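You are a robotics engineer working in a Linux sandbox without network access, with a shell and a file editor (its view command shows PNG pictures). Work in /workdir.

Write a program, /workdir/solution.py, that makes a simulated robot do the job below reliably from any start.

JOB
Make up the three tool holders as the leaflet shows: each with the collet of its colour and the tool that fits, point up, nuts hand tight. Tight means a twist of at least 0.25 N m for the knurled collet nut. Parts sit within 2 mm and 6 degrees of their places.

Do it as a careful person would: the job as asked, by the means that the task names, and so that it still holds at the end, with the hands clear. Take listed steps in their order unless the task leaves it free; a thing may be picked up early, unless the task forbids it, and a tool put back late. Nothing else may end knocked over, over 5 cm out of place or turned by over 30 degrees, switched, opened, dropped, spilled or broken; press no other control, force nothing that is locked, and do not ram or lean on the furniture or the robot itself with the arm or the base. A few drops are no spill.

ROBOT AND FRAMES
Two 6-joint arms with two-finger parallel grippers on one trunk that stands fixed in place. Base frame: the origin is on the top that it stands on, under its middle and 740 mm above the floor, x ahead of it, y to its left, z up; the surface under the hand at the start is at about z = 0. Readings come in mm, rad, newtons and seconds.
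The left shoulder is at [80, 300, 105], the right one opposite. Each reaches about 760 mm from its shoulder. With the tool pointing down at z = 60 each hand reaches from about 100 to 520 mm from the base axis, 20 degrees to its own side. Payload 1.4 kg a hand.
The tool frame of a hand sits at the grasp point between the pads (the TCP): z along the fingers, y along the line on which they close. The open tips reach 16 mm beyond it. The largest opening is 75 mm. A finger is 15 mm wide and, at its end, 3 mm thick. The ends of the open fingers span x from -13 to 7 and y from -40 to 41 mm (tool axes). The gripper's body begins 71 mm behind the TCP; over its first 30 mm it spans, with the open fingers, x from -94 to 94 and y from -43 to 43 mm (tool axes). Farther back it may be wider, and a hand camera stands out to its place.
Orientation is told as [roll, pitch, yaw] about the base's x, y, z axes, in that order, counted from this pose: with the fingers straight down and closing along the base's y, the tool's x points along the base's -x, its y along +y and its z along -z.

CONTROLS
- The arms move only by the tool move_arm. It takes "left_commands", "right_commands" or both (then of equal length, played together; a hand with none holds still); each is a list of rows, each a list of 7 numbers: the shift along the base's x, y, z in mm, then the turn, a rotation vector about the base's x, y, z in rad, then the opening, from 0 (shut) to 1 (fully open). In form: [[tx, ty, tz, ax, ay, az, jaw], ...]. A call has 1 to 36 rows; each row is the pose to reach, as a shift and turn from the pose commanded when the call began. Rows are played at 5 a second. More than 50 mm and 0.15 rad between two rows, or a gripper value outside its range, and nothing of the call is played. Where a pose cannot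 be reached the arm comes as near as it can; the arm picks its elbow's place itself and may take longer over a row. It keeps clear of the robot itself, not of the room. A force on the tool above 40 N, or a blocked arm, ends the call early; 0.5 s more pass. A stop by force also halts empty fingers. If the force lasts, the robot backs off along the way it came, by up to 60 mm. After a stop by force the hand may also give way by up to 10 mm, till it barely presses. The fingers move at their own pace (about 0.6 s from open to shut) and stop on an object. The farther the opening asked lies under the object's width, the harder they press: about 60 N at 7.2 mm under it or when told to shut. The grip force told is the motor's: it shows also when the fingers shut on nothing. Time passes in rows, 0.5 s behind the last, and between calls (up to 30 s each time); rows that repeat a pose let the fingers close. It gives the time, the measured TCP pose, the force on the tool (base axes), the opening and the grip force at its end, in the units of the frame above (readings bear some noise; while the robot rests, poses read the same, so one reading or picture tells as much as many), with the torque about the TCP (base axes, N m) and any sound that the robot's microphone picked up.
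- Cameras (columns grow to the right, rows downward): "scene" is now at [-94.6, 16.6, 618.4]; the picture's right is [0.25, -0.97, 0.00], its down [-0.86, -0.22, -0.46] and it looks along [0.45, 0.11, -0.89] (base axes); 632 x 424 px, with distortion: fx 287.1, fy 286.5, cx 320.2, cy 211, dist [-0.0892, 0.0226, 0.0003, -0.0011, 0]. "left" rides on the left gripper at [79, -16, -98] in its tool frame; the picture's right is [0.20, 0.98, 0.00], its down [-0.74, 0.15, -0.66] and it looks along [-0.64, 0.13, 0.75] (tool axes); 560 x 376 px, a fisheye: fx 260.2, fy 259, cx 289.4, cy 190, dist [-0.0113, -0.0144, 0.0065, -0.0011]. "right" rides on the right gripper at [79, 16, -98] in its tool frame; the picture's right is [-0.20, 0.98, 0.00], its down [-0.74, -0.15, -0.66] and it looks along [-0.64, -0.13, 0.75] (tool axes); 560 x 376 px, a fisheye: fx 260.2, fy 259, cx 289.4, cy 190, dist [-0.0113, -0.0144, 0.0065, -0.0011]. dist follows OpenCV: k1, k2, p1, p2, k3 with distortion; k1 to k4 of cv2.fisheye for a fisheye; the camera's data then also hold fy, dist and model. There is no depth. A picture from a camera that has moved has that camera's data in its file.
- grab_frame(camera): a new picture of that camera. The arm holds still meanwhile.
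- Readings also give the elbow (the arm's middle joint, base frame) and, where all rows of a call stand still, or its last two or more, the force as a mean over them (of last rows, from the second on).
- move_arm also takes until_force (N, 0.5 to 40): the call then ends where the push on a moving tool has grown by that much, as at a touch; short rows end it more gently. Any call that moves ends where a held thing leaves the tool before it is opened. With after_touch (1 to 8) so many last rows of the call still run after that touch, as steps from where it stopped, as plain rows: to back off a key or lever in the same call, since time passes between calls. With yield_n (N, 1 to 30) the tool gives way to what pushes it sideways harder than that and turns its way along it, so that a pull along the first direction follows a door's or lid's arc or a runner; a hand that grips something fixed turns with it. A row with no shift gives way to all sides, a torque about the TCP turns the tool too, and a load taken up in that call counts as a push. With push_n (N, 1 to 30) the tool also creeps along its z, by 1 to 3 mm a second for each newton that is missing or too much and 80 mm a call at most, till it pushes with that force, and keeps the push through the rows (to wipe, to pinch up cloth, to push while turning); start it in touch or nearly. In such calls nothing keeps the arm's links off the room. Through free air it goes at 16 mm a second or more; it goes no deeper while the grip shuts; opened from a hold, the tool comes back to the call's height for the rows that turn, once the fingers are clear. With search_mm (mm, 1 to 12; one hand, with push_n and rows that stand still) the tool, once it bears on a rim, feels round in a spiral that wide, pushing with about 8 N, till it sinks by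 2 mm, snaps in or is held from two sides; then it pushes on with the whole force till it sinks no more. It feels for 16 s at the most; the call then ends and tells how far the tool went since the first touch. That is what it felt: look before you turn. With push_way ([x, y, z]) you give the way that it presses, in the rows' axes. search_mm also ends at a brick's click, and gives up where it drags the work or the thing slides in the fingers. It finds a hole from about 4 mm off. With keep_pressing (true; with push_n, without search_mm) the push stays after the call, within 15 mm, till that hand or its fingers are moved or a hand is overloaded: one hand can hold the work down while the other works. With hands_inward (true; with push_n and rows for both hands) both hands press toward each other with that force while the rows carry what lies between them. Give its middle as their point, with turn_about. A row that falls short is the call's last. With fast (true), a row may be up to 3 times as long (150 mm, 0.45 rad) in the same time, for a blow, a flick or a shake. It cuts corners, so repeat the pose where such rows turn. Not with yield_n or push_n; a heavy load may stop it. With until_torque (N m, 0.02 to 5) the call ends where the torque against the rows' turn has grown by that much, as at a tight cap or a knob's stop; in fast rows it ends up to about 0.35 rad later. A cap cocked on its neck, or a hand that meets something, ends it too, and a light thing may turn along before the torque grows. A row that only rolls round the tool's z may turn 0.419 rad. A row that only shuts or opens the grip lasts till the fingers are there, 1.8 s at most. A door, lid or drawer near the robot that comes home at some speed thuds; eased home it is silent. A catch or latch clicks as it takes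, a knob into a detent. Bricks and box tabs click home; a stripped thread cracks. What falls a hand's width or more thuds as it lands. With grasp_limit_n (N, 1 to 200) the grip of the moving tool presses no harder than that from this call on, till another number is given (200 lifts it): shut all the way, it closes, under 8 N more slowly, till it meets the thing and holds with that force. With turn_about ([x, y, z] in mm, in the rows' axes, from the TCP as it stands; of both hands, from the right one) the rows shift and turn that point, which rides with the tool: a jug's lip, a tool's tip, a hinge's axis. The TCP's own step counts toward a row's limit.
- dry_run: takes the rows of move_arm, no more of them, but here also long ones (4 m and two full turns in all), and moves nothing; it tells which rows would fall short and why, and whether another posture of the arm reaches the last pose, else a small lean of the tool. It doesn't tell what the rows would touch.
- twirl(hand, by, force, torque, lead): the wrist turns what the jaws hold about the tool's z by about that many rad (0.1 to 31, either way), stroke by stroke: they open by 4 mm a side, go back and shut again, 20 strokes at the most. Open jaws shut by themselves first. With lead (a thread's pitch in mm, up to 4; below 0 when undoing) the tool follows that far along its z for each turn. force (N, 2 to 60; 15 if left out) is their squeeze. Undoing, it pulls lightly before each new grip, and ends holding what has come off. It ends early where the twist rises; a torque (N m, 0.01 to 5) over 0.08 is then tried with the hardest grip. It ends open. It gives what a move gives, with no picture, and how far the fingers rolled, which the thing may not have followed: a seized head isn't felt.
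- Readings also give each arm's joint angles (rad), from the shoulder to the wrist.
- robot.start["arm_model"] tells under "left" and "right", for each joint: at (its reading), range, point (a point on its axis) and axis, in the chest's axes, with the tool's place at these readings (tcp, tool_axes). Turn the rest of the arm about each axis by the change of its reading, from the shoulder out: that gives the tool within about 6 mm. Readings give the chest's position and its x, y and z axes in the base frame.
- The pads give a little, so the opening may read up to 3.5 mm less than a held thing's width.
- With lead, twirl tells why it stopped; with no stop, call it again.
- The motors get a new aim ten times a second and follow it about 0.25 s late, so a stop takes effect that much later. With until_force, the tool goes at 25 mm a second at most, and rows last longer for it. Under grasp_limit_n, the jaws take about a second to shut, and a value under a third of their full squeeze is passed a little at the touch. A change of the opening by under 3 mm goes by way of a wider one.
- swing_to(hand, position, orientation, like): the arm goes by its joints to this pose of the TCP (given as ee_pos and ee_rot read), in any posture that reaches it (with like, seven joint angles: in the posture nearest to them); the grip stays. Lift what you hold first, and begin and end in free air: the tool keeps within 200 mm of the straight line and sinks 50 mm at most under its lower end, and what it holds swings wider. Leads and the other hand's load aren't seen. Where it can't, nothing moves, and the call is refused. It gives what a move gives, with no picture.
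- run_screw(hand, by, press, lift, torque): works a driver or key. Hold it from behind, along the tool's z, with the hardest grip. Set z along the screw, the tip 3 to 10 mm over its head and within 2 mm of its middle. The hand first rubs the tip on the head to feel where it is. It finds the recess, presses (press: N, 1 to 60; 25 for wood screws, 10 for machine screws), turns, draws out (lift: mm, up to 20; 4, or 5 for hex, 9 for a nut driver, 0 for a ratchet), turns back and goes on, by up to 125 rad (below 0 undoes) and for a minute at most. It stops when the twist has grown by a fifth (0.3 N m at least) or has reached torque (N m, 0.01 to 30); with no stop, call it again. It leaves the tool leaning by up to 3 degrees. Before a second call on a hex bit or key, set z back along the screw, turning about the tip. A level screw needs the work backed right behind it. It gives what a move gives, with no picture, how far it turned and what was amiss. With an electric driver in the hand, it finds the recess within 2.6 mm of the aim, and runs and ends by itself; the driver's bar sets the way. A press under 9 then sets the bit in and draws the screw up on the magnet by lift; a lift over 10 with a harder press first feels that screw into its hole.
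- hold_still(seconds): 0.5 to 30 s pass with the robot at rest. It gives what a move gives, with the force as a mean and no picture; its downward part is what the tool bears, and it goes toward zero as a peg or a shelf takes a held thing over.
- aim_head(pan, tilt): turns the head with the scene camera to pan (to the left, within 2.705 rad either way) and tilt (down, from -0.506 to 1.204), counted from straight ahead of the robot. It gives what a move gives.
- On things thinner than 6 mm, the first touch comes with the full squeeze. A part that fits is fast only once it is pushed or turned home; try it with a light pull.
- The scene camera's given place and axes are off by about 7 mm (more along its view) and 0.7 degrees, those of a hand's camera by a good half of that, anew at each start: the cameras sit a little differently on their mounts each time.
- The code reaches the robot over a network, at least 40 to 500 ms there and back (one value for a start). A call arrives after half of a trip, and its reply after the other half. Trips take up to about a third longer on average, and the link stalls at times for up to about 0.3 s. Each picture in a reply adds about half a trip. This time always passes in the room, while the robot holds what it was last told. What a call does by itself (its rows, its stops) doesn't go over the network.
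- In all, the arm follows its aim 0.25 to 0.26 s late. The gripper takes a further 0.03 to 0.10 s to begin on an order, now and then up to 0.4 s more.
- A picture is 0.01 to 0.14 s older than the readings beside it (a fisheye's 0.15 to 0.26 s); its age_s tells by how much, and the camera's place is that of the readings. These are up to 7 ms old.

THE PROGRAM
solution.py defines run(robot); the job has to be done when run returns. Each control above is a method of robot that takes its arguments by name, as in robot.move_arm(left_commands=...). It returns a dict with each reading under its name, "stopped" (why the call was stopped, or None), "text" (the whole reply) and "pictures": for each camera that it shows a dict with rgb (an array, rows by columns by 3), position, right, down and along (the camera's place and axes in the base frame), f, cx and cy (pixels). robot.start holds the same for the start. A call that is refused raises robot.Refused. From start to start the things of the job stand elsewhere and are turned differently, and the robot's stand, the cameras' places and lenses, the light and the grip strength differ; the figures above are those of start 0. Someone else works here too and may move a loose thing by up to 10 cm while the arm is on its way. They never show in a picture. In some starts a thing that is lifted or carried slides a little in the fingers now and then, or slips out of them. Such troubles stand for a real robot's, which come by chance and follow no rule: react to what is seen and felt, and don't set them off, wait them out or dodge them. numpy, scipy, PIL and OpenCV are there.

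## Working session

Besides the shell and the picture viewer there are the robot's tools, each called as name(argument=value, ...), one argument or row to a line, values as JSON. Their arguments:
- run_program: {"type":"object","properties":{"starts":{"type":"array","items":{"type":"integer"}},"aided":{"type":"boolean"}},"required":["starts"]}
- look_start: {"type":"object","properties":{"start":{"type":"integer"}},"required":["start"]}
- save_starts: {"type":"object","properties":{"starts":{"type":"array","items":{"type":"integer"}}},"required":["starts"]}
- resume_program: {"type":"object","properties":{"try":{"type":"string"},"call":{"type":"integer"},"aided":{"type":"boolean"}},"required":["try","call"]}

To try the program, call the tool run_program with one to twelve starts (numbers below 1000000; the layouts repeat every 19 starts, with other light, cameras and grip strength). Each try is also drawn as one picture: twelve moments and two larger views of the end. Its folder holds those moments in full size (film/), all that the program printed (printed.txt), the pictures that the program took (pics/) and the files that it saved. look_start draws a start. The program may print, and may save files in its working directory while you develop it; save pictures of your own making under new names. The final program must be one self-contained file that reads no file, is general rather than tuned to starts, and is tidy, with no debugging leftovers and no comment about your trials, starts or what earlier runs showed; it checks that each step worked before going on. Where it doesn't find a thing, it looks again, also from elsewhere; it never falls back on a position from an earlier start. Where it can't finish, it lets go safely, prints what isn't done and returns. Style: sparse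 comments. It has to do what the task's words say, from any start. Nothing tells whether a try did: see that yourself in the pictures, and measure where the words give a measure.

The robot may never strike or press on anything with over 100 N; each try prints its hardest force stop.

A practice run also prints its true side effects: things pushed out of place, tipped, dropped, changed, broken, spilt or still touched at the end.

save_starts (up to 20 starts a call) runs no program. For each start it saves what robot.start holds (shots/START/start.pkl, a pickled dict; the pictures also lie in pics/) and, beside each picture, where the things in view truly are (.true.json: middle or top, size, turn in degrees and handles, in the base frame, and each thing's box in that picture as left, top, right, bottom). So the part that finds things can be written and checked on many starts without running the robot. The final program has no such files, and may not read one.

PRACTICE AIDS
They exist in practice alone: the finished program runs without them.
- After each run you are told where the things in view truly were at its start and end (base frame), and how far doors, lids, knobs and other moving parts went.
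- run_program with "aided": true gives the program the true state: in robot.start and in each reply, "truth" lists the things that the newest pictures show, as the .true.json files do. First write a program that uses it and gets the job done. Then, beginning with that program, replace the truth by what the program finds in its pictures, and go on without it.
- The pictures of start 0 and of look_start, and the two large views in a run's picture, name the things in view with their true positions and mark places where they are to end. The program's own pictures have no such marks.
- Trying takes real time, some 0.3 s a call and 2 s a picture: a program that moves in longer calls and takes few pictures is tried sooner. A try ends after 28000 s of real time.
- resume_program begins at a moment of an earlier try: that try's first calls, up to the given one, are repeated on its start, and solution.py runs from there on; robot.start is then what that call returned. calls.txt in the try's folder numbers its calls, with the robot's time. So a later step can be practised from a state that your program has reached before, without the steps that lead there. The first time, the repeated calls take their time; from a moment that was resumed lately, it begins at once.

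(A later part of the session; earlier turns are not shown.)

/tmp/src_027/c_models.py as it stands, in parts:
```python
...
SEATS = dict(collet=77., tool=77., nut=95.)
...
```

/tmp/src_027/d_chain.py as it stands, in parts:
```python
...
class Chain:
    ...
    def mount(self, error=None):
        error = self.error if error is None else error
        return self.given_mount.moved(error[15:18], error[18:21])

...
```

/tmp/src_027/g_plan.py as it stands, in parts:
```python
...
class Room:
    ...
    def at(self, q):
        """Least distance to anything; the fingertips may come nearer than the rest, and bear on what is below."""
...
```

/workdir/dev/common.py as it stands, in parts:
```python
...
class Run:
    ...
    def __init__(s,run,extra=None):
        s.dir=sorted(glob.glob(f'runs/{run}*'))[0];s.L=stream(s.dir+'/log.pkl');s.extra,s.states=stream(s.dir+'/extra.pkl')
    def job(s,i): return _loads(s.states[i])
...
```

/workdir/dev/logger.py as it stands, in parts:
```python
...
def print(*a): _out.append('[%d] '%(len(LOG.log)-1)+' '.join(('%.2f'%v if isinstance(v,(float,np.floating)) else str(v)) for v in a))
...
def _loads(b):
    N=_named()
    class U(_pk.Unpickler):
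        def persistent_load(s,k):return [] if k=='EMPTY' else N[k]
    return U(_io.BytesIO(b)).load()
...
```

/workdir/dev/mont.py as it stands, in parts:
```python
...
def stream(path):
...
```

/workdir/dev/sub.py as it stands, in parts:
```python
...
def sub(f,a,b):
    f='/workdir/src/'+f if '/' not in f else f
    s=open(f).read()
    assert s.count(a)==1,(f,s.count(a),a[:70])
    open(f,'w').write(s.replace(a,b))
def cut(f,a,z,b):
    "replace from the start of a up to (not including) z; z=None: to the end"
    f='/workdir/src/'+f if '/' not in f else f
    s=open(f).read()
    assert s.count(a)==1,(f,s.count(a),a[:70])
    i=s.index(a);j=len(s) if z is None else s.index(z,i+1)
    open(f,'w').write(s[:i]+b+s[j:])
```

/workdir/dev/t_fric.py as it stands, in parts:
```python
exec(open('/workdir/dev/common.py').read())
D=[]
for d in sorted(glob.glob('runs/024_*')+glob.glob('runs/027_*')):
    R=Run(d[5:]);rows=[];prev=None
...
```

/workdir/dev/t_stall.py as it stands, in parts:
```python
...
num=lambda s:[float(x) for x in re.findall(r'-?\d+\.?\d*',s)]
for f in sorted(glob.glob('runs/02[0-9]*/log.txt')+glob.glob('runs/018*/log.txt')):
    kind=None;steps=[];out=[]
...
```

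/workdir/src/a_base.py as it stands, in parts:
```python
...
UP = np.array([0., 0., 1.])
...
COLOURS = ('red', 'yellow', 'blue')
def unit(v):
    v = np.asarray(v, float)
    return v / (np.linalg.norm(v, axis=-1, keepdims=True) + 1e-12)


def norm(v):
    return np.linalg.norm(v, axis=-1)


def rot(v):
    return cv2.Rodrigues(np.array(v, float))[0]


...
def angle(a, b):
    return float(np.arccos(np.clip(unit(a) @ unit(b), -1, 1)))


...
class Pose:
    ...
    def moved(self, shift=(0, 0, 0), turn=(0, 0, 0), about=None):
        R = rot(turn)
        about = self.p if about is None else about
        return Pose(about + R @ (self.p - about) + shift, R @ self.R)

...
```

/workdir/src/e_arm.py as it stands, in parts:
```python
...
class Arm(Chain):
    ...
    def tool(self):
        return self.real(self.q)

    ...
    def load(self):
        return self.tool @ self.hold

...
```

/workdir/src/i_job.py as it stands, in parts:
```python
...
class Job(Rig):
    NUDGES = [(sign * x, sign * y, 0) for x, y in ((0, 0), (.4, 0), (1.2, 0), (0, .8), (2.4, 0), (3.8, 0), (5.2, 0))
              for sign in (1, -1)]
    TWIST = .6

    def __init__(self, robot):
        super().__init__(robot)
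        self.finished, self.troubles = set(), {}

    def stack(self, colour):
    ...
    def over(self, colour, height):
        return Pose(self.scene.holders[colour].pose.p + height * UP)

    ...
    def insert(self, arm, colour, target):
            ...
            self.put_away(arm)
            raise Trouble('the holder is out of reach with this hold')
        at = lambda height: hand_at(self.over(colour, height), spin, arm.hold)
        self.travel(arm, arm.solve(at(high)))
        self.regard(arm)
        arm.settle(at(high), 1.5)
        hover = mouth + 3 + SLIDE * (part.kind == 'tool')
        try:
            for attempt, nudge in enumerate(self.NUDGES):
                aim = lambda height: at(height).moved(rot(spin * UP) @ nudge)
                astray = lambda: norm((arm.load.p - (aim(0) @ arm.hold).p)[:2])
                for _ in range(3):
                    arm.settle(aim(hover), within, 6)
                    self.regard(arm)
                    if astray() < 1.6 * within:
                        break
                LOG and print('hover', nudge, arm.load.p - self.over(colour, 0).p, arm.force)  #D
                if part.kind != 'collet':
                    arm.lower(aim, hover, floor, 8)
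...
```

View /workdir/v/m.png

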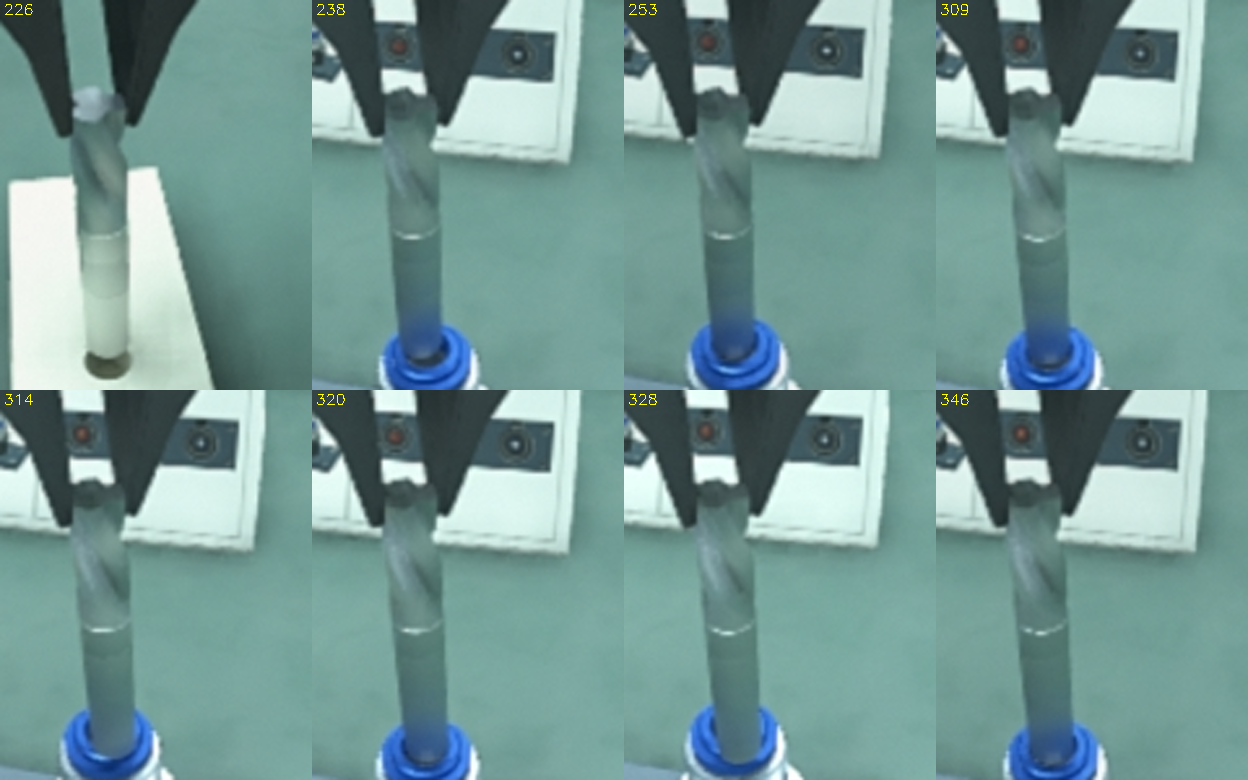

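```bash
cd /workdir && cat > dev/t_entry.py <<'EOF'
exec(open('/workdir/dev/common.py').read())
import re
np.set_printoptions(precision=1)
rows=[]
for d in sorted(glob.glob('runs/024_*')+glob.glob('runs/02[7-9]_*')+glob.glob('runs/03*')):
    if not os.path.exists(d+'/extra.pkl'):continue
    states=stream(d+'/extra.pkl')[1];last=None;n=0
    for l in open(d+'/log.txt'):
        if 'PLAN' in l:n=0
        if 'hover' in l:n+=1
        if 'sank' in l:last=int(l[1:l.index(']')])
        if 'check' in l and last:
            J=_loads(states[last]);last=None
            for a in J.arms:
                if a.hold is not None and a.gap<50 and a.jaw==0:
                    c=min(COLOURS,key=lambda c:norm(J.over(c,90).p-a.load.p));e=a.load.p-J.over(c,0).p
                    ray=a.load.p-(a.tool@a.mount()).p;u=unit(ray*(1,1,0));v=np.cross(UP,u)
                    rows.append((l.split()[2],d[5:],a.name[0],angle(ray,-UP),e@u,e@v,a.force@u,a.force@v,n))
for kind in SEATS:
    for lo,hi in ((0,.7),(.7,.9),(.9,1.05),(1.05,1.2),(1.2,2)):
        r=np.array([x[3:] for x in rows if x[0]==kind and lo<=x[3]<hi])
        if len(r):print(kind,lo,len(r),r.mean(0)[1:],r.std(0)[1:3],'retries',(r[:,-1]>1).sum())
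for x in rows:
    if x[-1]>2:print(x[:3],np.array(x[3:]))
EOF
python3 dev/t_entry.py
```

```text
collet 0 6 [-0.7 -0.4  0.2 -0.6  1. ] [0.7 0.6] retries 0
collet 0.7 69 [0.  0.1 1.7 0.1 1. ] [0.9 0.5] retries 0
collet 0.9 12 [ 0.8 -0.2  3.4 -0.6  1.2] [0.5 0.6] retries 1
collet 1.05 11 [ 41.3 -14.6   1.6  -0.6   1. ] [129.2  46.5] retries 0
collet 1.2 5 [ 0.3 -0.2 -0.9  0.6  1. ] [0.7 0.4] retries 0
tool 0 21 [0.5 0.2 1.3 0.1 2.2] [1.8 0.5] retries 8
tool 0.7 70 [-0.1  0.   1.7  0.2  1.2] [0.6 0.5] retries 10
tool 0.9 1 [ 1.1 -0.3  1.4  0.3  2. ] [0. 0.] retries 1
tool 1.05 3 [ 0.4 -0.3  1.6  0.4  1. ] [0.4 0.5] retries 0
tool 1.2 6 [-0.6  0.1  0.6  0.1  2.8] [1.8 0.3] retries 1
nut 0.7 16 [-0.3  0.1  2.1  0.3  1. ] [0.5 0.4] retries 0
nut 0.9 65 [-0.3  0.1  0.8  0.   1.1] [0.5 0.3] retries 3
nut 1.05 14 [-0.6  0.2  1.3 -0.1  1.1] [0.6 0.3] retries 1
nut 1.2 6 [-1.3  0.5  0.3 -0.4  4.7] [1.  0.6] retries 4
('nut', '024_start101', 'l') [ 1.4 -1.7  1.5 -1.4  0.6  4. ]
('tool', '024_start110', 'r') [ 0.7 -1.1 -0.1  1.2  1.1  4. ]
('nut', '024_start110', 'l') [ 1.3 -1.9 -0.3 -2.   0.8  6. ]
('nut', '024_start123', 'r') [ 0.9  0.   0.2 -0.8  1.2  3. ]
('collet', '027_start205', 'l') [ 1.   0.7  1.2  6.  -1.3  4. ]
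('tool', '027_start205', 'l') [ 1.2 -4.3  0.1 -0.8 -0.4 12. ]
('tool', '027_start205', 'r') [ 0.7 -0.8 -0.   1.8  0.9  4. ]
('tool', '027_start206', 'r') [ 0.7  2.1 -0.4  1.2  0.6  5. ]
('nut', '028_start203', 'l') [ 1.2 -2.7  0.2 -0.2 -1.2 10. ]
('tool', '028_start213', 'r') [ 0.8  1.  -0.1  2.9  1.2  3. ]
('tool', '028_start216', 'r') [0.8 0.5 0.8 2.2 1.1 4. ]
('nut', '028_start224', 'l') [ 1.2 -1.4  0.9  0.  -0.6  6. ]
('tool', '028_start236', 'r') [ 0.6  6.7  1.   0.9  0.5 13. ]
```

```bash
cd /workdir && cp -r src /tmp/src_028 && cat > /tmp/e.py <<'EOF'
exec(open('/workdir/dev/sub.py').read())
cut('i_job.py',"    NUDGES = [","    TWIST","""    # Offsets for one attempt after another: along the camera's view, where the doubt is greatest, and across it.
    NUDGES = [(0, 0), (-.4, 0), (-1.3, 0), (1.3, 0), (-2.4, 0), (-.5, .9), (-.5, -.9), (2.4, 0), (.4, 0), (-3.6, 0)]
    SWINGS = [(x, 0) for x in (3.7, -5.1, 5.1, -6.6, 6.6, -8.1, 8.1)]
""")
sub('i_job.py',"""            for attempt, nudge in enumerate(self.NUDGES):
                aim = lambda height: at(height).moved(rot(spin * UP) @ nudge)
""","""            for attempt, nudge in enumerate(self.NUDGES + self.SWINGS * (part.kind == 'tool') + self.NUDGES[:5]):
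                aim = lambda height: at(height).moved(rot(spin * UP) @ (*nudge, 0))
""")
EOF
python3 /tmp/e.py; python3 dev/final.py; python3 dev/lint.py | grep -v self; dev/build.sh; python3 -c "
print([(s,s%19) for s in (253,260,262,243,241,255,256,250,259,266,267,272)])"
```

```text
unused {}
[(253, 6), (260, 13), (262, 15), (243, 15), (241, 13), (255, 8), (256, 9), (250, 3), (259, 12), (266, 0), (267, 1), (272, 6)]
```

run_program(
  starts=[253,260,262,243,241,255,256,250,259,266,267,272],
)

```text
start 253: the program ran to its end; ended at 1028 s after 589 calls; force stops 0; side effects: none; picture: runs/029_start253/film.png
truly, at the start (base frame, mm): red-ringed collet middle [438.0, -41.0, 17.0], turned -42.0 degrees; thin end mill middle [245.0, -621.0, 37.0], turned -84.0 degrees; yellow-ringed collet middle [407.0, 25.0, 17.0], turned 171.0 degrees; spotting drill middle [234.0, -510.0, 41.0], turned -84.0 degrees; blue-ringed collet middle [164.0, 46.0, 17.0], turned -100.0 degrees; thick end mill middle [240.0, -565.0, 46.0], turned -84.0 degrees; knurled collet nut middle [368.0, -77.0, 11.0], turned -106.0 degrees; knurled collet nut middle [160.0, -255.0, 11.0], turned 26.0 degrees; knurled collet nut middle [74.0, -565.0, 11.0], turned 76.0 degrees; leaflet middle [586.0, -370.0, 133.0], turned -94.0 degrees; magnifying glass middle [620.0, 210.0, 9.0], turned -70.0 degrees; collet block middle [235.0, 40.0, 9.0], turned -90.0 degrees; tool block middle [240.0, -565.0, 13.0], turned -84.0 degrees
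truly, at the end (base frame, mm): red-ringed collet middle [260.0, -150.0, 94.0], turned -47.0 degrees; thin end mill middle [260.0, -150.0, 110.0], turned 48.0 degrees; yellow-ringed collet middle [260.0, -250.0, 94.0], turned 136.0 degrees; spotting drill middle [260.0, -250.0, 114.0], turned -24.0 degrees; blue-ringed collet middle [260.0, -350.0, 94.0], turned -137.0 degrees; thick end mill middle [260.0, -350.0, 119.0], turned -39.0 degrees; knurled collet nut middle [260.0, -150.0, 100.0], turned -98.0 degrees; knurled collet nut middle [260.0, -250.0, 100.0], turned 43.0 degrees; knurled collet nut middle [260.0, -350.0, 100.0], turned 121.0 degrees; tool block middle [240.0, -565.0, 13.0], turned -84.0 degrees; chuck cover middle [350.0, 910.0, 11.0], turned -87.0 degrees

start 260: the program ran to its end; ended at 1046 s after 541 calls; force stops 0; side effects: none; picture: runs/029_start260/film.png
truly, at the start (base frame, mm): red-ringed collet middle [387.0, -148.0, 17.0], turned -98.0 degrees; thin end mill middle [189.0, -529.0, 37.0], turned -91.0 degrees; yellow-ringed collet middle [113.0, -82.0, 17.0], turned -24.0 degrees; blue-ringed collet middle [342.0, -71.0, 17.0], turned 111.0 degrees; thick end mill middle [190.0, -473.0, 46.0], turned -91.0 degrees; knurled collet nut middle [468.0, 129.0, 11.0], turned -39.0 degrees; knurled collet nut middle [278.0, 294.0, 11.0], turned -43.0 degrees; knurled collet nut middle [158.0, -211.0, 11.0], turned 154.0 degrees; leaflet middle [592.0, -150.0, 133.0], turned -89.0 degrees; collet block middle [235.0, 140.0, 9.0], turned -90.0 degrees; magnifying glass middle [620.0, 310.0, 9.0], turned -70.0 degrees; tool block middle [190.0, -473.0, 13.0], turned -91.0 degrees; calculator middle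 [620.0, -630.0, 10.0], turned -102.0 degrees
truly, at the end (base frame, mm): red-ringed collet middle [260.0, -50.0, 94.0], turned -93.0 degrees; thin end mill middle [260.0, -50.0, 110.0], turned 31.0 degrees; yellow-ringed collet middle [260.0, -150.0, 94.0], turned -60.0 degrees; spotting drill middle [260.0, -150.0, 114.0], turned 16.0 degrees; blue-ringed collet middle [260.0, -250.0, 94.0], turned 173.0 degrees; thick end mill middle [260.0, -250.0, 119.0], turned -7.0 degrees; knurled collet nut middle [260.0, -150.0, 100.0], turned -99.0 degrees; knurled collet nut middle [260.0, -50.0, 100.0], turned -115.0 degrees; knurled collet nut middle [260.0, -250.0, 100.0], turned 8.0 degrees; tool block middle [189.0, -473.0, 13.0], turned -92.0 degrees

start 262: the program ran to its end; ended at 1107 s after 653 calls; force stops 0; side effects: none; picture: runs/029_start262/film.png
truly, at the start (base frame, mm): red-ringed collet middle [393.0, -179.0, 17.0], turned -168.0 degrees; yellow-ringed collet middle [375.0, 207.0, 17.0], turned 29.0 degrees; spotting drill middle [158.0, -282.0, 41.0], turned -64.0 degrees; blue-ringed collet middle [460.0, 270.0, 17.0], turned -16.0 degrees; thick end mill middle [182.0, -332.0, 46.0], turned -64.0 degrees; knurled collet nut middle [406.0, -90.0, 11.0], turned 48.0 degrees; knurled collet nut middle [218.0, -94.0, 11.0], turned 149.0 degrees; knurled collet nut middle [401.0, -435.0, 11.0], turned -43.0 degrees; collet block middle [285.0, 190.0, 9.0], turned -90.0 degrees; tool block middle [182.0, -332.0, 13.0], turned -64.0 degrees; leaflet middle [623.0, -149.0, 133.0], turned -78.0 degrees; magnifying glass middle [670.0, 360.0, 9.0], turned -70.0 degrees; calculator middle [670.0, -580.0, 10.0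], turned -102.0 degrees
truly, at the end (base frame, mm): red-ringed collet middle [310.0, 0.0, 94.0], turned 180.0 degrees; thin end mill middle [310.0, -1.0, 110.0], turned -40.0 degrees; yellow-ringed collet middle [310.0, -100.0, 94.0], turned -19.0 degrees; spotting drill middle [310.0, -100.0, 114.0], turned -27.0 degrees; blue-ringed collet middle [310.0, -200.0, 94.0], turned -39.0 degrees; thick end mill middle [310.0, -200.0, 119.0], turned 21.0 degrees; knurled collet nut middle [310.0, 0.0, 100.0], turned 76.0 degrees; knurled collet nut middle [310.0, -100.0, 100.0], turned 145.0 degrees; knurled collet nut middle [310.0, -200.0, 100.0], turned -33.0 degrees; tool block middle [182.0, -332.0, 13.0], turned -64.0 degrees

start 243: the program ran to its end; ended at 1095 s after 652 calls; force stops 0; side effects: none; picture: runs/029_start243/film.png
truly, at the start (base frame, mm): red-ringed collet middle [393.0, -179.0, 17.0], turned -168.0 degrees; yellow-ringed collet middle [375.0, 207.0, 17.0], turned 29.0 degrees; spotting drill middle [158.0, -282.0, 41.0], turned -64.0 degrees; blue-ringed collet middle [460.0, 270.0, 17.0], turned -16.0 degrees; thick end mill middle [182.0, -332.0, 46.0], turned -64.0 degrees; knurled collet nut middle [406.0, -90.0, 11.0], turned 48.0 degrees; knurled collet nut middle [218.0, -94.0, 11.0], turned 149.0 degrees; knurled collet nut middle [401.0, -435.0, 11.0], turned -43.0 degrees; collet block middle [285.0, 190.0, 9.0], turned -90.0 degrees; tool block middle [182.0, -332.0, 13.0], turned -64.0 degrees; leaflet middle [623.0, -149.0, 133.0], turned -78.0 degrees; magnifying glass middle [670.0, 360.0, 9.0], turned -70.0 degrees; calculator middle [670.0, -580.0, 10.0], turned -102.0 degrees
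truly, at the end (base frame, mm): red-ringed collet middle [310.0, 0.0, 94.0], turned -180.0 degrees; thin end mill middle [310.0, 0.0, 110.0], turned -40.0 degrees; yellow-ringed collet middle [310.0, -100.0, 94.0], turned -28.0 degrees; spotting drill middle [310.0, -100.0, 114.0], turned -16.0 degrees; blue-ringed collet middle [310.0, -201.0, 94.0], turned -60.0 degrees; thick end mill middle [310.0, -201.0, 119.0], turned 20.0 degrees; knurled collet nut middle [310.0, 0.0, 100.0], turned 76.0 degrees; knurled collet nut middle [310.0, -100.0, 100.0], turned 162.0 degrees; knurled collet nut middle [310.0, -200.0, 100.0], turned -25.0 degrees; tool block middle [182.0, -332.0, 13.0], turned -64.0 degrees

start 241: the program ran to its end; ended at 1289 s after 648 calls; force stops 0; side effects: none; picture: runs/029_start241/film.png
truly, at the start (base frame, mm): red-ringed collet middle [387.0, -148.0, 17.0], turned -98.0 degrees; thin end mill middle [189.0, -529.0, 37.0], turned -91.0 degrees; yellow-ringed collet middle [113.0, -82.0, 17.0], turned -24.0 degrees; blue-ringed collet middle [342.0, -71.0, 17.0], turned 111.0 degrees; thick end mill middle [190.0, -473.0, 46.0], turned -91.0 degrees; knurled collet nut middle [468.0, 129.0, 11.0], turned -39.0 degrees; knurled collet nut middle [278.0, 294.0, 11.0], turned -43.0 degrees; knurled collet nut middle [158.0, -211.0, 11.0], turned 154.0 degrees; leaflet middle [592.0, -150.0, 133.0], turned -89.0 degrees; collet block middle [235.0, 140.0, 9.0], turned -90.0 degrees; magnifying glass middle [620.0, 310.0, 9.0], turned -70.0 degrees; tool block middle [190.0, -473.0, 13.0], turned -91.0 degrees; calculator middle [620.0, -630.0, 10.0], turned -102.0 degrees
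truly, at the end (base frame, mm): red-ringed collet middle [260.0, -50.0, 94.0], turned -97.0 degrees; thin end mill middle [260.0, -50.0, 110.0], turned 29.0 degrees; yellow-ringed collet middle [260.0, -150.0, 94.0], turned -14.0 degrees; spotting drill middle [260.0, -150.0, 114.0], turned 17.0 degrees; blue-ringed collet middle [260.0, -250.0, 94.0], turned 172.0 degrees; thick end mill middle [260.0, -250.0, 119.0], turned -7.0 degrees; knurled collet nut middle [260.0, -150.0, 100.0], turned -100.0 degrees; knurled collet nut middle [260.0, -50.0, 100.0], turned -130.0 degrees; knurled collet nut middle [260.0, -250.0, 100.0], turned 7.0 degrees; tool block middle [190.0, -472.0, 13.0], turned -91.0 degrees

start 255: the program ran to its end; ended at 1260 s after 571 calls; force stops 0; side effects: none; picture: runs/029_start255/film.png
truly, at the start (base frame, mm): red-ringed collet middle [394.0, 102.0, 17.0], turned -128.0 degrees; yellow-ringed collet middle [182.0, -132.0, 17.0], turned 129.0 degrees; spotting drill middle [164.0, -319.0, 41.0], turned -78.0 degrees; blue-ringed collet middle [379.0, 204.0, 17.0], turned -121.0 degrees; knurled collet nut middle [386.0, 330.0, 11.0], turned 38.0 degrees; knurled collet nut middle [162.0, 141.0, 11.0], turned 52.0 degrees; knurled collet nut middle [444.0, -359.0, 11.0], turned 10.0 degrees; collet block middle [285.0, 190.0, 9.0], turned -90.0 degrees; tool block middle [175.0, -374.0, 13.0], turned -78.0 degrees; magnifying glass middle [670.0, 360.0, 9.0], turned -70.0 degrees; leaflet middle [633.0, -38.0, 133.0], turned -93.0 degrees; calculator middle [670.0, -580.0, 10.0], turned -102.0 degrees
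truly, at the end (base frame, mm): red-ringed collet middle [310.0, 0.0, 94.0], turned -145.0 degrees; thin end mill middle [310.0, 0.0, 110.0], turned 54.0 degrees; yellow-ringed collet middle [309.0, -100.0, 94.0], turned 120.0 degrees; spotting drill middle [310.0, -100.0, 114.0], turned -18.0 degrees; blue-ringed collet middle [310.0, -200.0, 94.0], turned -166.0 degrees; thick end mill middle [310.0, -200.0, 119.0], turned 18.0 degrees; knurled collet nut middle [310.0, 0.0, 100.0], turned -41.0 degrees; knurled collet nut middle [310.0, -100.0, 100.0], turned -1.0 degrees; knurled collet nut middle [310.0, -200.0, 100.0], turned 25.0 degrees; tool block middle [175.0, -374.0, 13.0], turned -78.0 degrees

start 256: the program ran to its end; ended at 1060 s after 631 calls; force stops 0; side effects: none; picture: runs/029_start256/film.png
truly, at the start (base frame, mm): red-ringed collet middle [154.0, 238.0, 17.0], turned -108.0 degrees; yellow-ringed collet middle [317.0, 185.0, 17.0], turned 157.0 degrees; spotting drill middle [160.0, -285.0, 41.0], turned -72.0 degrees; blue-ringed collet middle [120.0, -106.0, 17.0], turned 175.0 degrees; knurled collet nut middle [397.0, 154.0, 11.0], turned 88.0 degrees; knurled collet nut middle [339.0, 76.0, 11.0], turned 180.0 degrees; knurled collet nut middle [394.0, -207.0, 11.0], turned 156.0 degrees; collet block middle [235.0, 190.0, 9.0], turned -90.0 degrees; leaflet middle [553.0, -119.0, 133.0], turned -86.0 degrees; tool block middle [177.0, -338.0, 13.0], turned -72.0 degrees; magnifying glass middle [620.0, 360.0, 9.0], turned -70.0 degrees; calculator middle [620.0, -580.0, 10.0], turned -102.0 degrees
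truly, at the end (base frame, mm): red-ringed collet middle [260.0, 0.0, 94.0], turned 72.0 degrees; thin end mill middle [260.0, 0.0, 110.0], turned 72.0 degrees; yellow-ringed collet middle [260.0, -100.0, 94.0], turned 120.0 degrees; spotting drill middle [260.0, -100.0, 114.0], turned -37.0 degrees; blue-ringed collet middle [260.0, -200.0, 94.0], turned 141.0 degrees; thick end mill middle [260.0, -200.0, 119.0], turned 13.0 degrees; knurled collet nut middle [260.0, 0.0, 100.0], turned 24.0 degrees; knurled collet nut middle [260.0, -100.0, 100.0], turned -173.0 degrees; knurled collet nut middle [260.0, -200.0, 100.0], turned 118.0 degrees; tool block middle [176.0, -338.0, 13.0], turned -72.0 degrees

start 250: the program ran to its end; ended at 1015 s after 602 calls; force stops 0; side effects: none; picture: runs/029_start250/film.png
truly, at the start (base frame, mm): red-ringed collet middle [398.0, 88.0, 17.0], turned 164.0 degrees; thin end mill middle [239.0, -465.0, 37.0], turned -55.0 degrees; yellow-ringed collet middle [283.0, 147.0, 17.0], turned -129.0 degrees; spotting drill middle [175.0, -373.0, 41.0], turned -55.0 degrees; blue-ringed collet middle [213.0, -159.0, 17.0], turned 52.0 degrees; thick end mill middle [207.0, -419.0, 46.0], turned -55.0 degrees; knurled collet nut middle [264.0, 292.0, 11.0], turned 52.0 degrees; knurled collet nut middle [350.0, 262.0, 11.0], turned 132.0 degrees; knurled collet nut middle [180.0, -74.0, 11.0], turned -174.0 degrees; tool block middle [207.0, -419.0, 13.0], turned -55.0 degrees; collet block middle [227.0, 96.0, 9.0], turned -105.0 degrees; magnifying glass middle [670.0, 360.0, 9.0], turned -70.0 degrees; leaflet middle [596.0, -43.0, 133.0], turned -99.0 degrees; calculator middle [670.0,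 -580.0, 10.0], turned -102.0 degrees
truly, at the end (base frame, mm): red-ringed collet middle [310.0, 0.0, 94.0], turned 140.0 degrees; thin end mill middle [309.0, 0.0, 110.0], turned 53.0 degrees; yellow-ringed collet middle [310.0, -100.0, 94.0], turned -179.0 degrees; spotting drill middle [309.0, -100.0, 114.0], turned 52.0 degrees; blue-ringed collet middle [310.0, -200.0, 94.0], turned -7.0 degrees; thick end mill middle [310.0, -201.0, 119.0], turned 30.0 degrees; knurled collet nut middle [310.0, 0.0, 100.0], turned -44.0 degrees; knurled collet nut middle [310.0, -100.0, 100.0], turned 54.0 degrees; knurled collet nut middle [310.0, -200.0, 100.0], turned 123.0 degrees; tool block middle [206.0, -419.0, 13.0], turned -55.0 degrees

start 259: the program ran to its end; ended at 1051 s after 566 calls; force stops 0; side effects: none; picture: runs/029_start259/film.png
truly, at the start (base frame, mm): red-ringed collet middle [175.0, 90.0, 17.0], turned 32.0 degrees; thin end mill middle [140.0, -172.0, 37.0], turned -123.0 degrees; yellow-ringed collet middle [380.0, 295.0, 17.0], turned 55.0 degrees; spotting drill middle [201.0, -78.0, 41.0], turned -123.0 degrees; blue-ringed collet middle [58.0, 479.0, 17.0], turned 131.0 degrees; thick end mill middle [170.0, -125.0, 46.0], turned -123.0 degrees; knurled collet nut middle [425.0, 585.0, 11.0], turned -68.0 degrees; knurled collet nut middle [340.0, 180.0, 11.0], turned 143.0 degrees; knurled collet nut middle [385.0, -147.0, 11.0], turned -100.0 degrees; leaflet middle [566.0, 148.0, 133.0], turned -97.0 degrees; collet block middle [235.0, 440.0, 9.0], turned -90.0 degrees; calculator middle [620.0, -330.0, 10.0], turned -102.0 degrees; tool block middle [170.0, -125.0, 13.0], turned -123.0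 degrees; magnifying glass middle [620.0, 610.0, 9.0], turned -70.0 degrees
truly, at the end (base frame, mm): red-ringed collet middle [260.0, 250.0, 94.0], turned 120.0 degrees; thin end mill middle [260.0, 250.0, 110.0], turned -25.0 degrees; yellow-ringed collet middle [260.0, 150.0, 94.0], turned 41.0 degrees; spotting drill middle [260.0, 150.0, 114.0], turned -87.0 degrees; blue-ringed collet middle [260.0, 50.0, 94.0], turned -32.0 degrees; thick end mill middle [260.0, 50.0, 119.0], turned -101.0 degrees; knurled collet nut middle [260.0, 250.0, 100.0], turned -136.0 degrees; knurled collet nut middle [260.0, 150.0, 100.0], turned -157.0 degrees; knurled collet nut middle [260.0, 50.0, 100.0], turned -83.0 degrees; locating pin middle [153.0, -875.0, 23.0], turned -90.0 degrees; valve body middle [20.0, -875.0, 10.0], turned -86.0 degrees; heel post middle [207.0, -875.0, 31.0], turned -90.0 degrees; locating pin middle [153.0, -935.0, 23.0], turned -90.0 degrees; collet block middle [235.0, 440.0, 9.0], turned -90.0 degrees; locating pin middle [207.0, -935.0, 23.0], turned -90.0 degrees; pin stand middle [180.0, -935.0, 9.0], turned -90.0 degrees

start 266: the program ran to its end; ended at 2078 s after 800 calls; force stops 0; side effects: none; picture: runs/029_start266/film.png
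truly, at the start (base frame, mm): red-ringed collet middle [178.0, 63.0, 17.0], turned 145.0 degrees; thin end mill middle [344.0, -225.0, 37.0], turned -109.0 degrees; yellow-ringed collet middle [199.0, 171.0, 17.0], turned -92.0 degrees; spotting drill middle [380.0, -120.0, 41.0], turned -109.0 degrees; blue-ringed collet middle [209.0, 451.0, 17.0], turned 116.0 degrees; thick end mill middle [362.0, -172.0, 46.0], turned -109.0 degrees; knurled collet nut middle [186.0, 238.0, 11.0], turned -74.0 degrees; knurled collet nut middle [424.0, 83.0, 11.0], turned -154.0 degrees; knurled collet nut middle [205.0, -57.0, 11.0], turned -43.0 degrees; tool block middle [362.0, -172.0, 13.0], turned -109.0 degrees; collet block middle [285.0, 390.0, 9.0], turned -90.0 degrees; leaflet middle [618.0, 186.0, 133.0], turned -90.0 degrees; calculator middle [670.0, -380.0, 10.0], turned -102.0 degrees; magnifying glass middle [670.0, 560.0, 9.0], turned -70.0 degrees
truly, at the end (base frame, mm): red-ringed collet middle [326.0, 137.0, 23.0], turned -93.0 degrees; thin end mill middle [344.0, -225.0, 37.0], turned -109.0 degrees; yellow-ringed collet middle [310.0, 100.0, 94.0], turned -109.0 degrees; spotting drill middle [310.0, 100.0, 114.0], turned -109.0 degrees; blue-ringed collet middle [310.0, -1.0, 94.0], turned 26.0 degrees; thick end mill middle [310.0, -1.0, 119.0], turned -85.0 degrees; knurled collet nut middle [186.0, 238.0, 11.0], turned -74.0 degrees; knurled collet nut middle [310.0, 100.0, 100.0], turned -158.0 degrees; knurled collet nut middle [310.0, 0.0, 100.0], turned -76.0 degrees; valve body middle [70.0, -925.0, 10.0], turned -86.0 degrees; locating pin middle [203.0, -925.0, 23.0], turned -90.0 degrees; heel post middle [257.0, -925.0, 31.0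], turned -90.0 degrees; locating pin middle [203.0, -985.0, 23.0], turned -90.0 degrees; collet block middle [285.0, 390.0, 9.0], turned -90.0 degrees; pin stand middle [230.0, -985.0, 9.0], turned -90.0 degrees; locating pin middle [257.0, -985.0, 23.0], turned -90.0 degrees
[800] Not done: the red holder, from its collet on (the collet for the red holder is nowhere to be seen).

start 267: the program ran to its end; ended at 1057 s after 625 calls; force stops 0; side effects: none; picture: runs/029_start267/film.png
truly, at the start (base frame, mm): red-ringed collet middle [155.0, -57.0, 17.0], turned -158.0 degrees; thin end mill middle [217.0, -340.0, 37.0], turned -70.0 degrees; yellow-ringed collet middle [391.0, 65.0, 17.0], turned -151.0 degrees; spotting drill middle [180.0, -234.0, 41.0], turned -70.0 degrees; blue-ringed collet middle [395.0, -31.0, 17.0], turned 67.0 degrees; thick end mill middle [199.0, -287.0, 46.0], turned -70.0 degrees; knurled collet nut middle [540.0, 249.0, 11.0], turned -62.0 degrees; knurled collet nut middle [369.0, 256.0, 11.0], turned 27.0 degrees; knurled collet nut middle [382.0, -238.0, 11.0], turned 159.0 degrees; collet block middle [285.0, 190.0, 9.0], turned -90.0 degrees; tool block middle [199.0, -287.0, 13.0], turned -70.0 degrees; leaflet middle [600.0, -141.0, 133.0], turned -72.0 degrees; magnifying glass middle [670.0, 360.0, 9.0], turned -70.0 degrees; calculator middle [670.0, -580.0, 10.0], turned -102.0 degrees
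truly, at the end (base frame, mm): red-ringed collet middle [310.0, -1.0, 94.0], turned 180.0 degrees; thin end mill middle [310.0, -1.0, 110.0], turned 26.0 degrees; yellow-ringed collet middle [310.0, -100.0, 94.0], turned -126.0 degrees; spotting drill middle [309.0, -100.0, 114.0], turned -22.0 degrees; blue-ringed collet middle [310.0, -200.0, 94.0], turned 147.0 degrees; thick end mill middle [310.0, -200.0, 119.0], turned -10.0 degrees; knurled collet nut middle [310.0, -100.0, 100.0], turned -130.0 degrees; knurled collet nut middle [310.0, 0.0, 100.0], turned -32.0 degrees; knurled collet nut middle [310.0, -200.0, 100.0], turned 151.0 degrees

start 272: the program ran to its end; ended at 1239 s after 640 calls; force stops 0; side effects: none; picture: runs/029_start272/film.png
truly, at the start (base frame, mm): red-ringed collet middle [438.0, -41.0, 17.0], turned -42.0 degrees; thin end mill middle [245.0, -621.0, 37.0], turned -84.0 degrees; yellow-ringed collet middle [407.0, 25.0, 17.0], turned 171.0 degrees; spotting drill middle [234.0, -510.0, 41.0], turned -84.0 degrees; blue-ringed collet middle [164.0, 46.0, 17.0], turned -100.0 degrees; thick end mill middle [240.0, -565.0, 46.0], turned -84.0 degrees; knurled collet nut middle [368.0, -77.0, 11.0], turned -106.0 degrees; knurled collet nut middle [160.0, -255.0, 11.0], turned 26.0 degrees; knurled collet nut middle [74.0, -565.0, 11.0], turned 76.0 degrees; leaflet middle [586.0, -370.0, 133.0], turned -94.0 degrees; magnifying glass middle [620.0, 210.0, 9.0], turned -70.0 degrees; collet block middle [235.0, 40.0, 9.0], turned -90.0 degrees; tool block middle [240.0, -565.0, 13.0], turned -84.0 degrees
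truly, at the end (base frame, mm): red-ringed collet middle [260.0, -150.0, 94.0], turned -39.0 degrees; thin end mill middle [260.0, -150.0, 110.0], turned 12.0 degrees; yellow-ringed collet middle [260.0, -250.0, 94.0], turned 139.0 degrees; spotting drill middle [260.0, -250.0, 114.0], turned -24.0 degrees; blue-ringed collet middle [260.0, -350.0, 94.0], turned -132.0 degrees; thick end mill middle [260.0, -350.0, 119.0], turned -36.0 degrees; knurled collet nut middle [260.0, -150.0, 100.0], turned -108.0 degrees; knurled collet nut middle [260.0, -250.0, 100.0], turned 35.0 degrees; knurled collet nut middle [260.0, -350.0, 100.0], turned 123.0 degrees; tool block middle [240.0, -565.0, 13.0], turned -84.0 degrees
```

```bash
cd /workdir && dev/s 029
```

```text
== 029_start241  hovers 18 touches 0 25.96 1.08;25.90 0.97;25.67 1.07;
[49] TROUBLE collet yellow it stands elsewhere
== 029_start243  hovers 11 touches 0 25.51 0.66;25.17 0.68;25.59 0.65;
== 029_start250  hovers 9 touches 0 25.75 0.76;25.83 0.69;25.79 1.17;
== 029_start253  hovers 13 touches 4 25.53 0.60;25.52 0.62;26.03 1.09;
== 029_start255  hovers 10 touches 1 25.55 0.61;25.47 0.60;25.69 0.64;
[95] regard 0.65 [ 0.38 -0.22 -3.25] SLID 
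== 029_start256  hovers 11 touches 2 26.08 1.06;25.66 1.11;25.71 0.97;
== 029_start259  hovers 10 touches 1 25.67 0.68;25.82 0.63;25.65 0.61;
[99] regard 0.45 [ 0.54 -0.32 -3.56] SLID 
== 029_start260  hovers 11 touches 0 25.74 0.93;25.96 0.94;25.74 0.93;
== 029_start262  hovers 13 touches 0 25.59 0.63;25.51 0.70;25.76 1.11;
[43] regard 0.48 [ 1.65 -0.02 -1.06] SLID 
[115] TROUBLE collet blue it slipped out of the fingers
== 029_start266 [800] Not done: the red holder, from its collet on (the collet for the red holder is nowhere to be seen). hovers 6 touches 0 25.71 1.31;25.42 0.64;
[35]   > stopped in row 11 (left hand): the held thing left the tool; the commanded pose is now the measured one
[42] TROUBLE collet red it does not sit at its height
[108] TROUBLE collet red it is not on the holder
[113] TROUBLE collet red it is out of reach
[124] TROUBLE collet red it is out of reach
[135] TROUBLE collet red it is out of reach
[146] TROUBLE collet red it is out of reach
[157] TROUBLE collet red it is out of reach
[174] TROUBLE collet red it is out of reach
[200] TROUBLE collet red it is out of reach
[273] TROUBLE collet red the collet for the red holder is nowhere to be seen
[589] TROUBLE collet red it is out of reach
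[606] TROUBLE collet red it is out of reach
[623] TROUBLE collet red it is out of reach
[640] TROUBLE collet red it is out of reach
[657] TROUBLE collet red it is out of reach
[674] TROUBLE collet red it is out of reach
[700] TROUBLE collet red it is out of reach
[726] TROUBLE collet red it is out of reach
[799] TROUBLE collet red the collet for the red holder is nowhere to be seen
== 029_start267  hovers 10 touches 0 25.64 0.88;25.89 0.65;25.62 0.62;
== 029_start272  hovers 14 touches 3 25.70 1.04;25.90 0.99;25.96 0.96;
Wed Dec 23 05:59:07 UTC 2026
```

```bash
cd /workdir; ls; ls src dev; wc -l src/*; cat dev/final.py; cat dev/build.sh
```

```text
__pycache__
dev
pics
runs
shots
solution.py
src
start0
v
dev:
build.sh
cam.py
cases.py
common.py
drops.py
errs.py
ex1.py
ex2.py
ex3.py
ex4.py
ex_base.py
exlib.py
final.py
flutes.py
flutes2.py
kin.py
lint.py
logger.py
m.py
mont.py
p
posed.py
s
smoke.py
state.py
sub.py
t1.py
t10.py
t11.py
t12.py
t13.py
t2.py
t3.py
t4.py
t5.py
t6.py
t7.py
t8.py
t9.py
t_cases.py
t_drop.py
t_drop2.py
t_entry.py
t_fric.py
t_fric2.py
t_lead.py
t_map.py
t_plan.py
t_reach.py
t_scene.py
t_seq.py
t_stall.py
t_swing.py
tools.py
why.py
x_drop.py
x_slip.py
x_tool.py

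src:
a_base.py
b_vision.py
c_models.py
d_chain.py
e_arm.py
f_scene.py
g_plan.py
h_rig.py
i_job.py
   77 src/a_base.py
  337 src/b_vision.py
   95 src/c_models.py
  127 src/d_chain.py
  152 src/e_arm.py
  457 src/f_scene.py
  153 src/g_plan.py
  122 src/h_rig.py
  439 src/i_job.py
 1959 total
# builds the final, debug-free solution.py
import glob,re
s=''.join(open(f).read() for f in sorted(glob.glob('/workdir/src/*.py')))
s='\n'.join(l for l in s.split('\n') if not l.endswith('#D'))
open('/workdir/solution.py','w').write(s)
for i,l in enumerate(s.split('\n')):
    if len(l)>120 or 'LOG' in l:print(i+1,len(l),l[:80])
#!/bin/bash
cd /workdir; cat src/*.py dev/logger.py "$@" > solution.py; python3 -m py_compile solution.py
```

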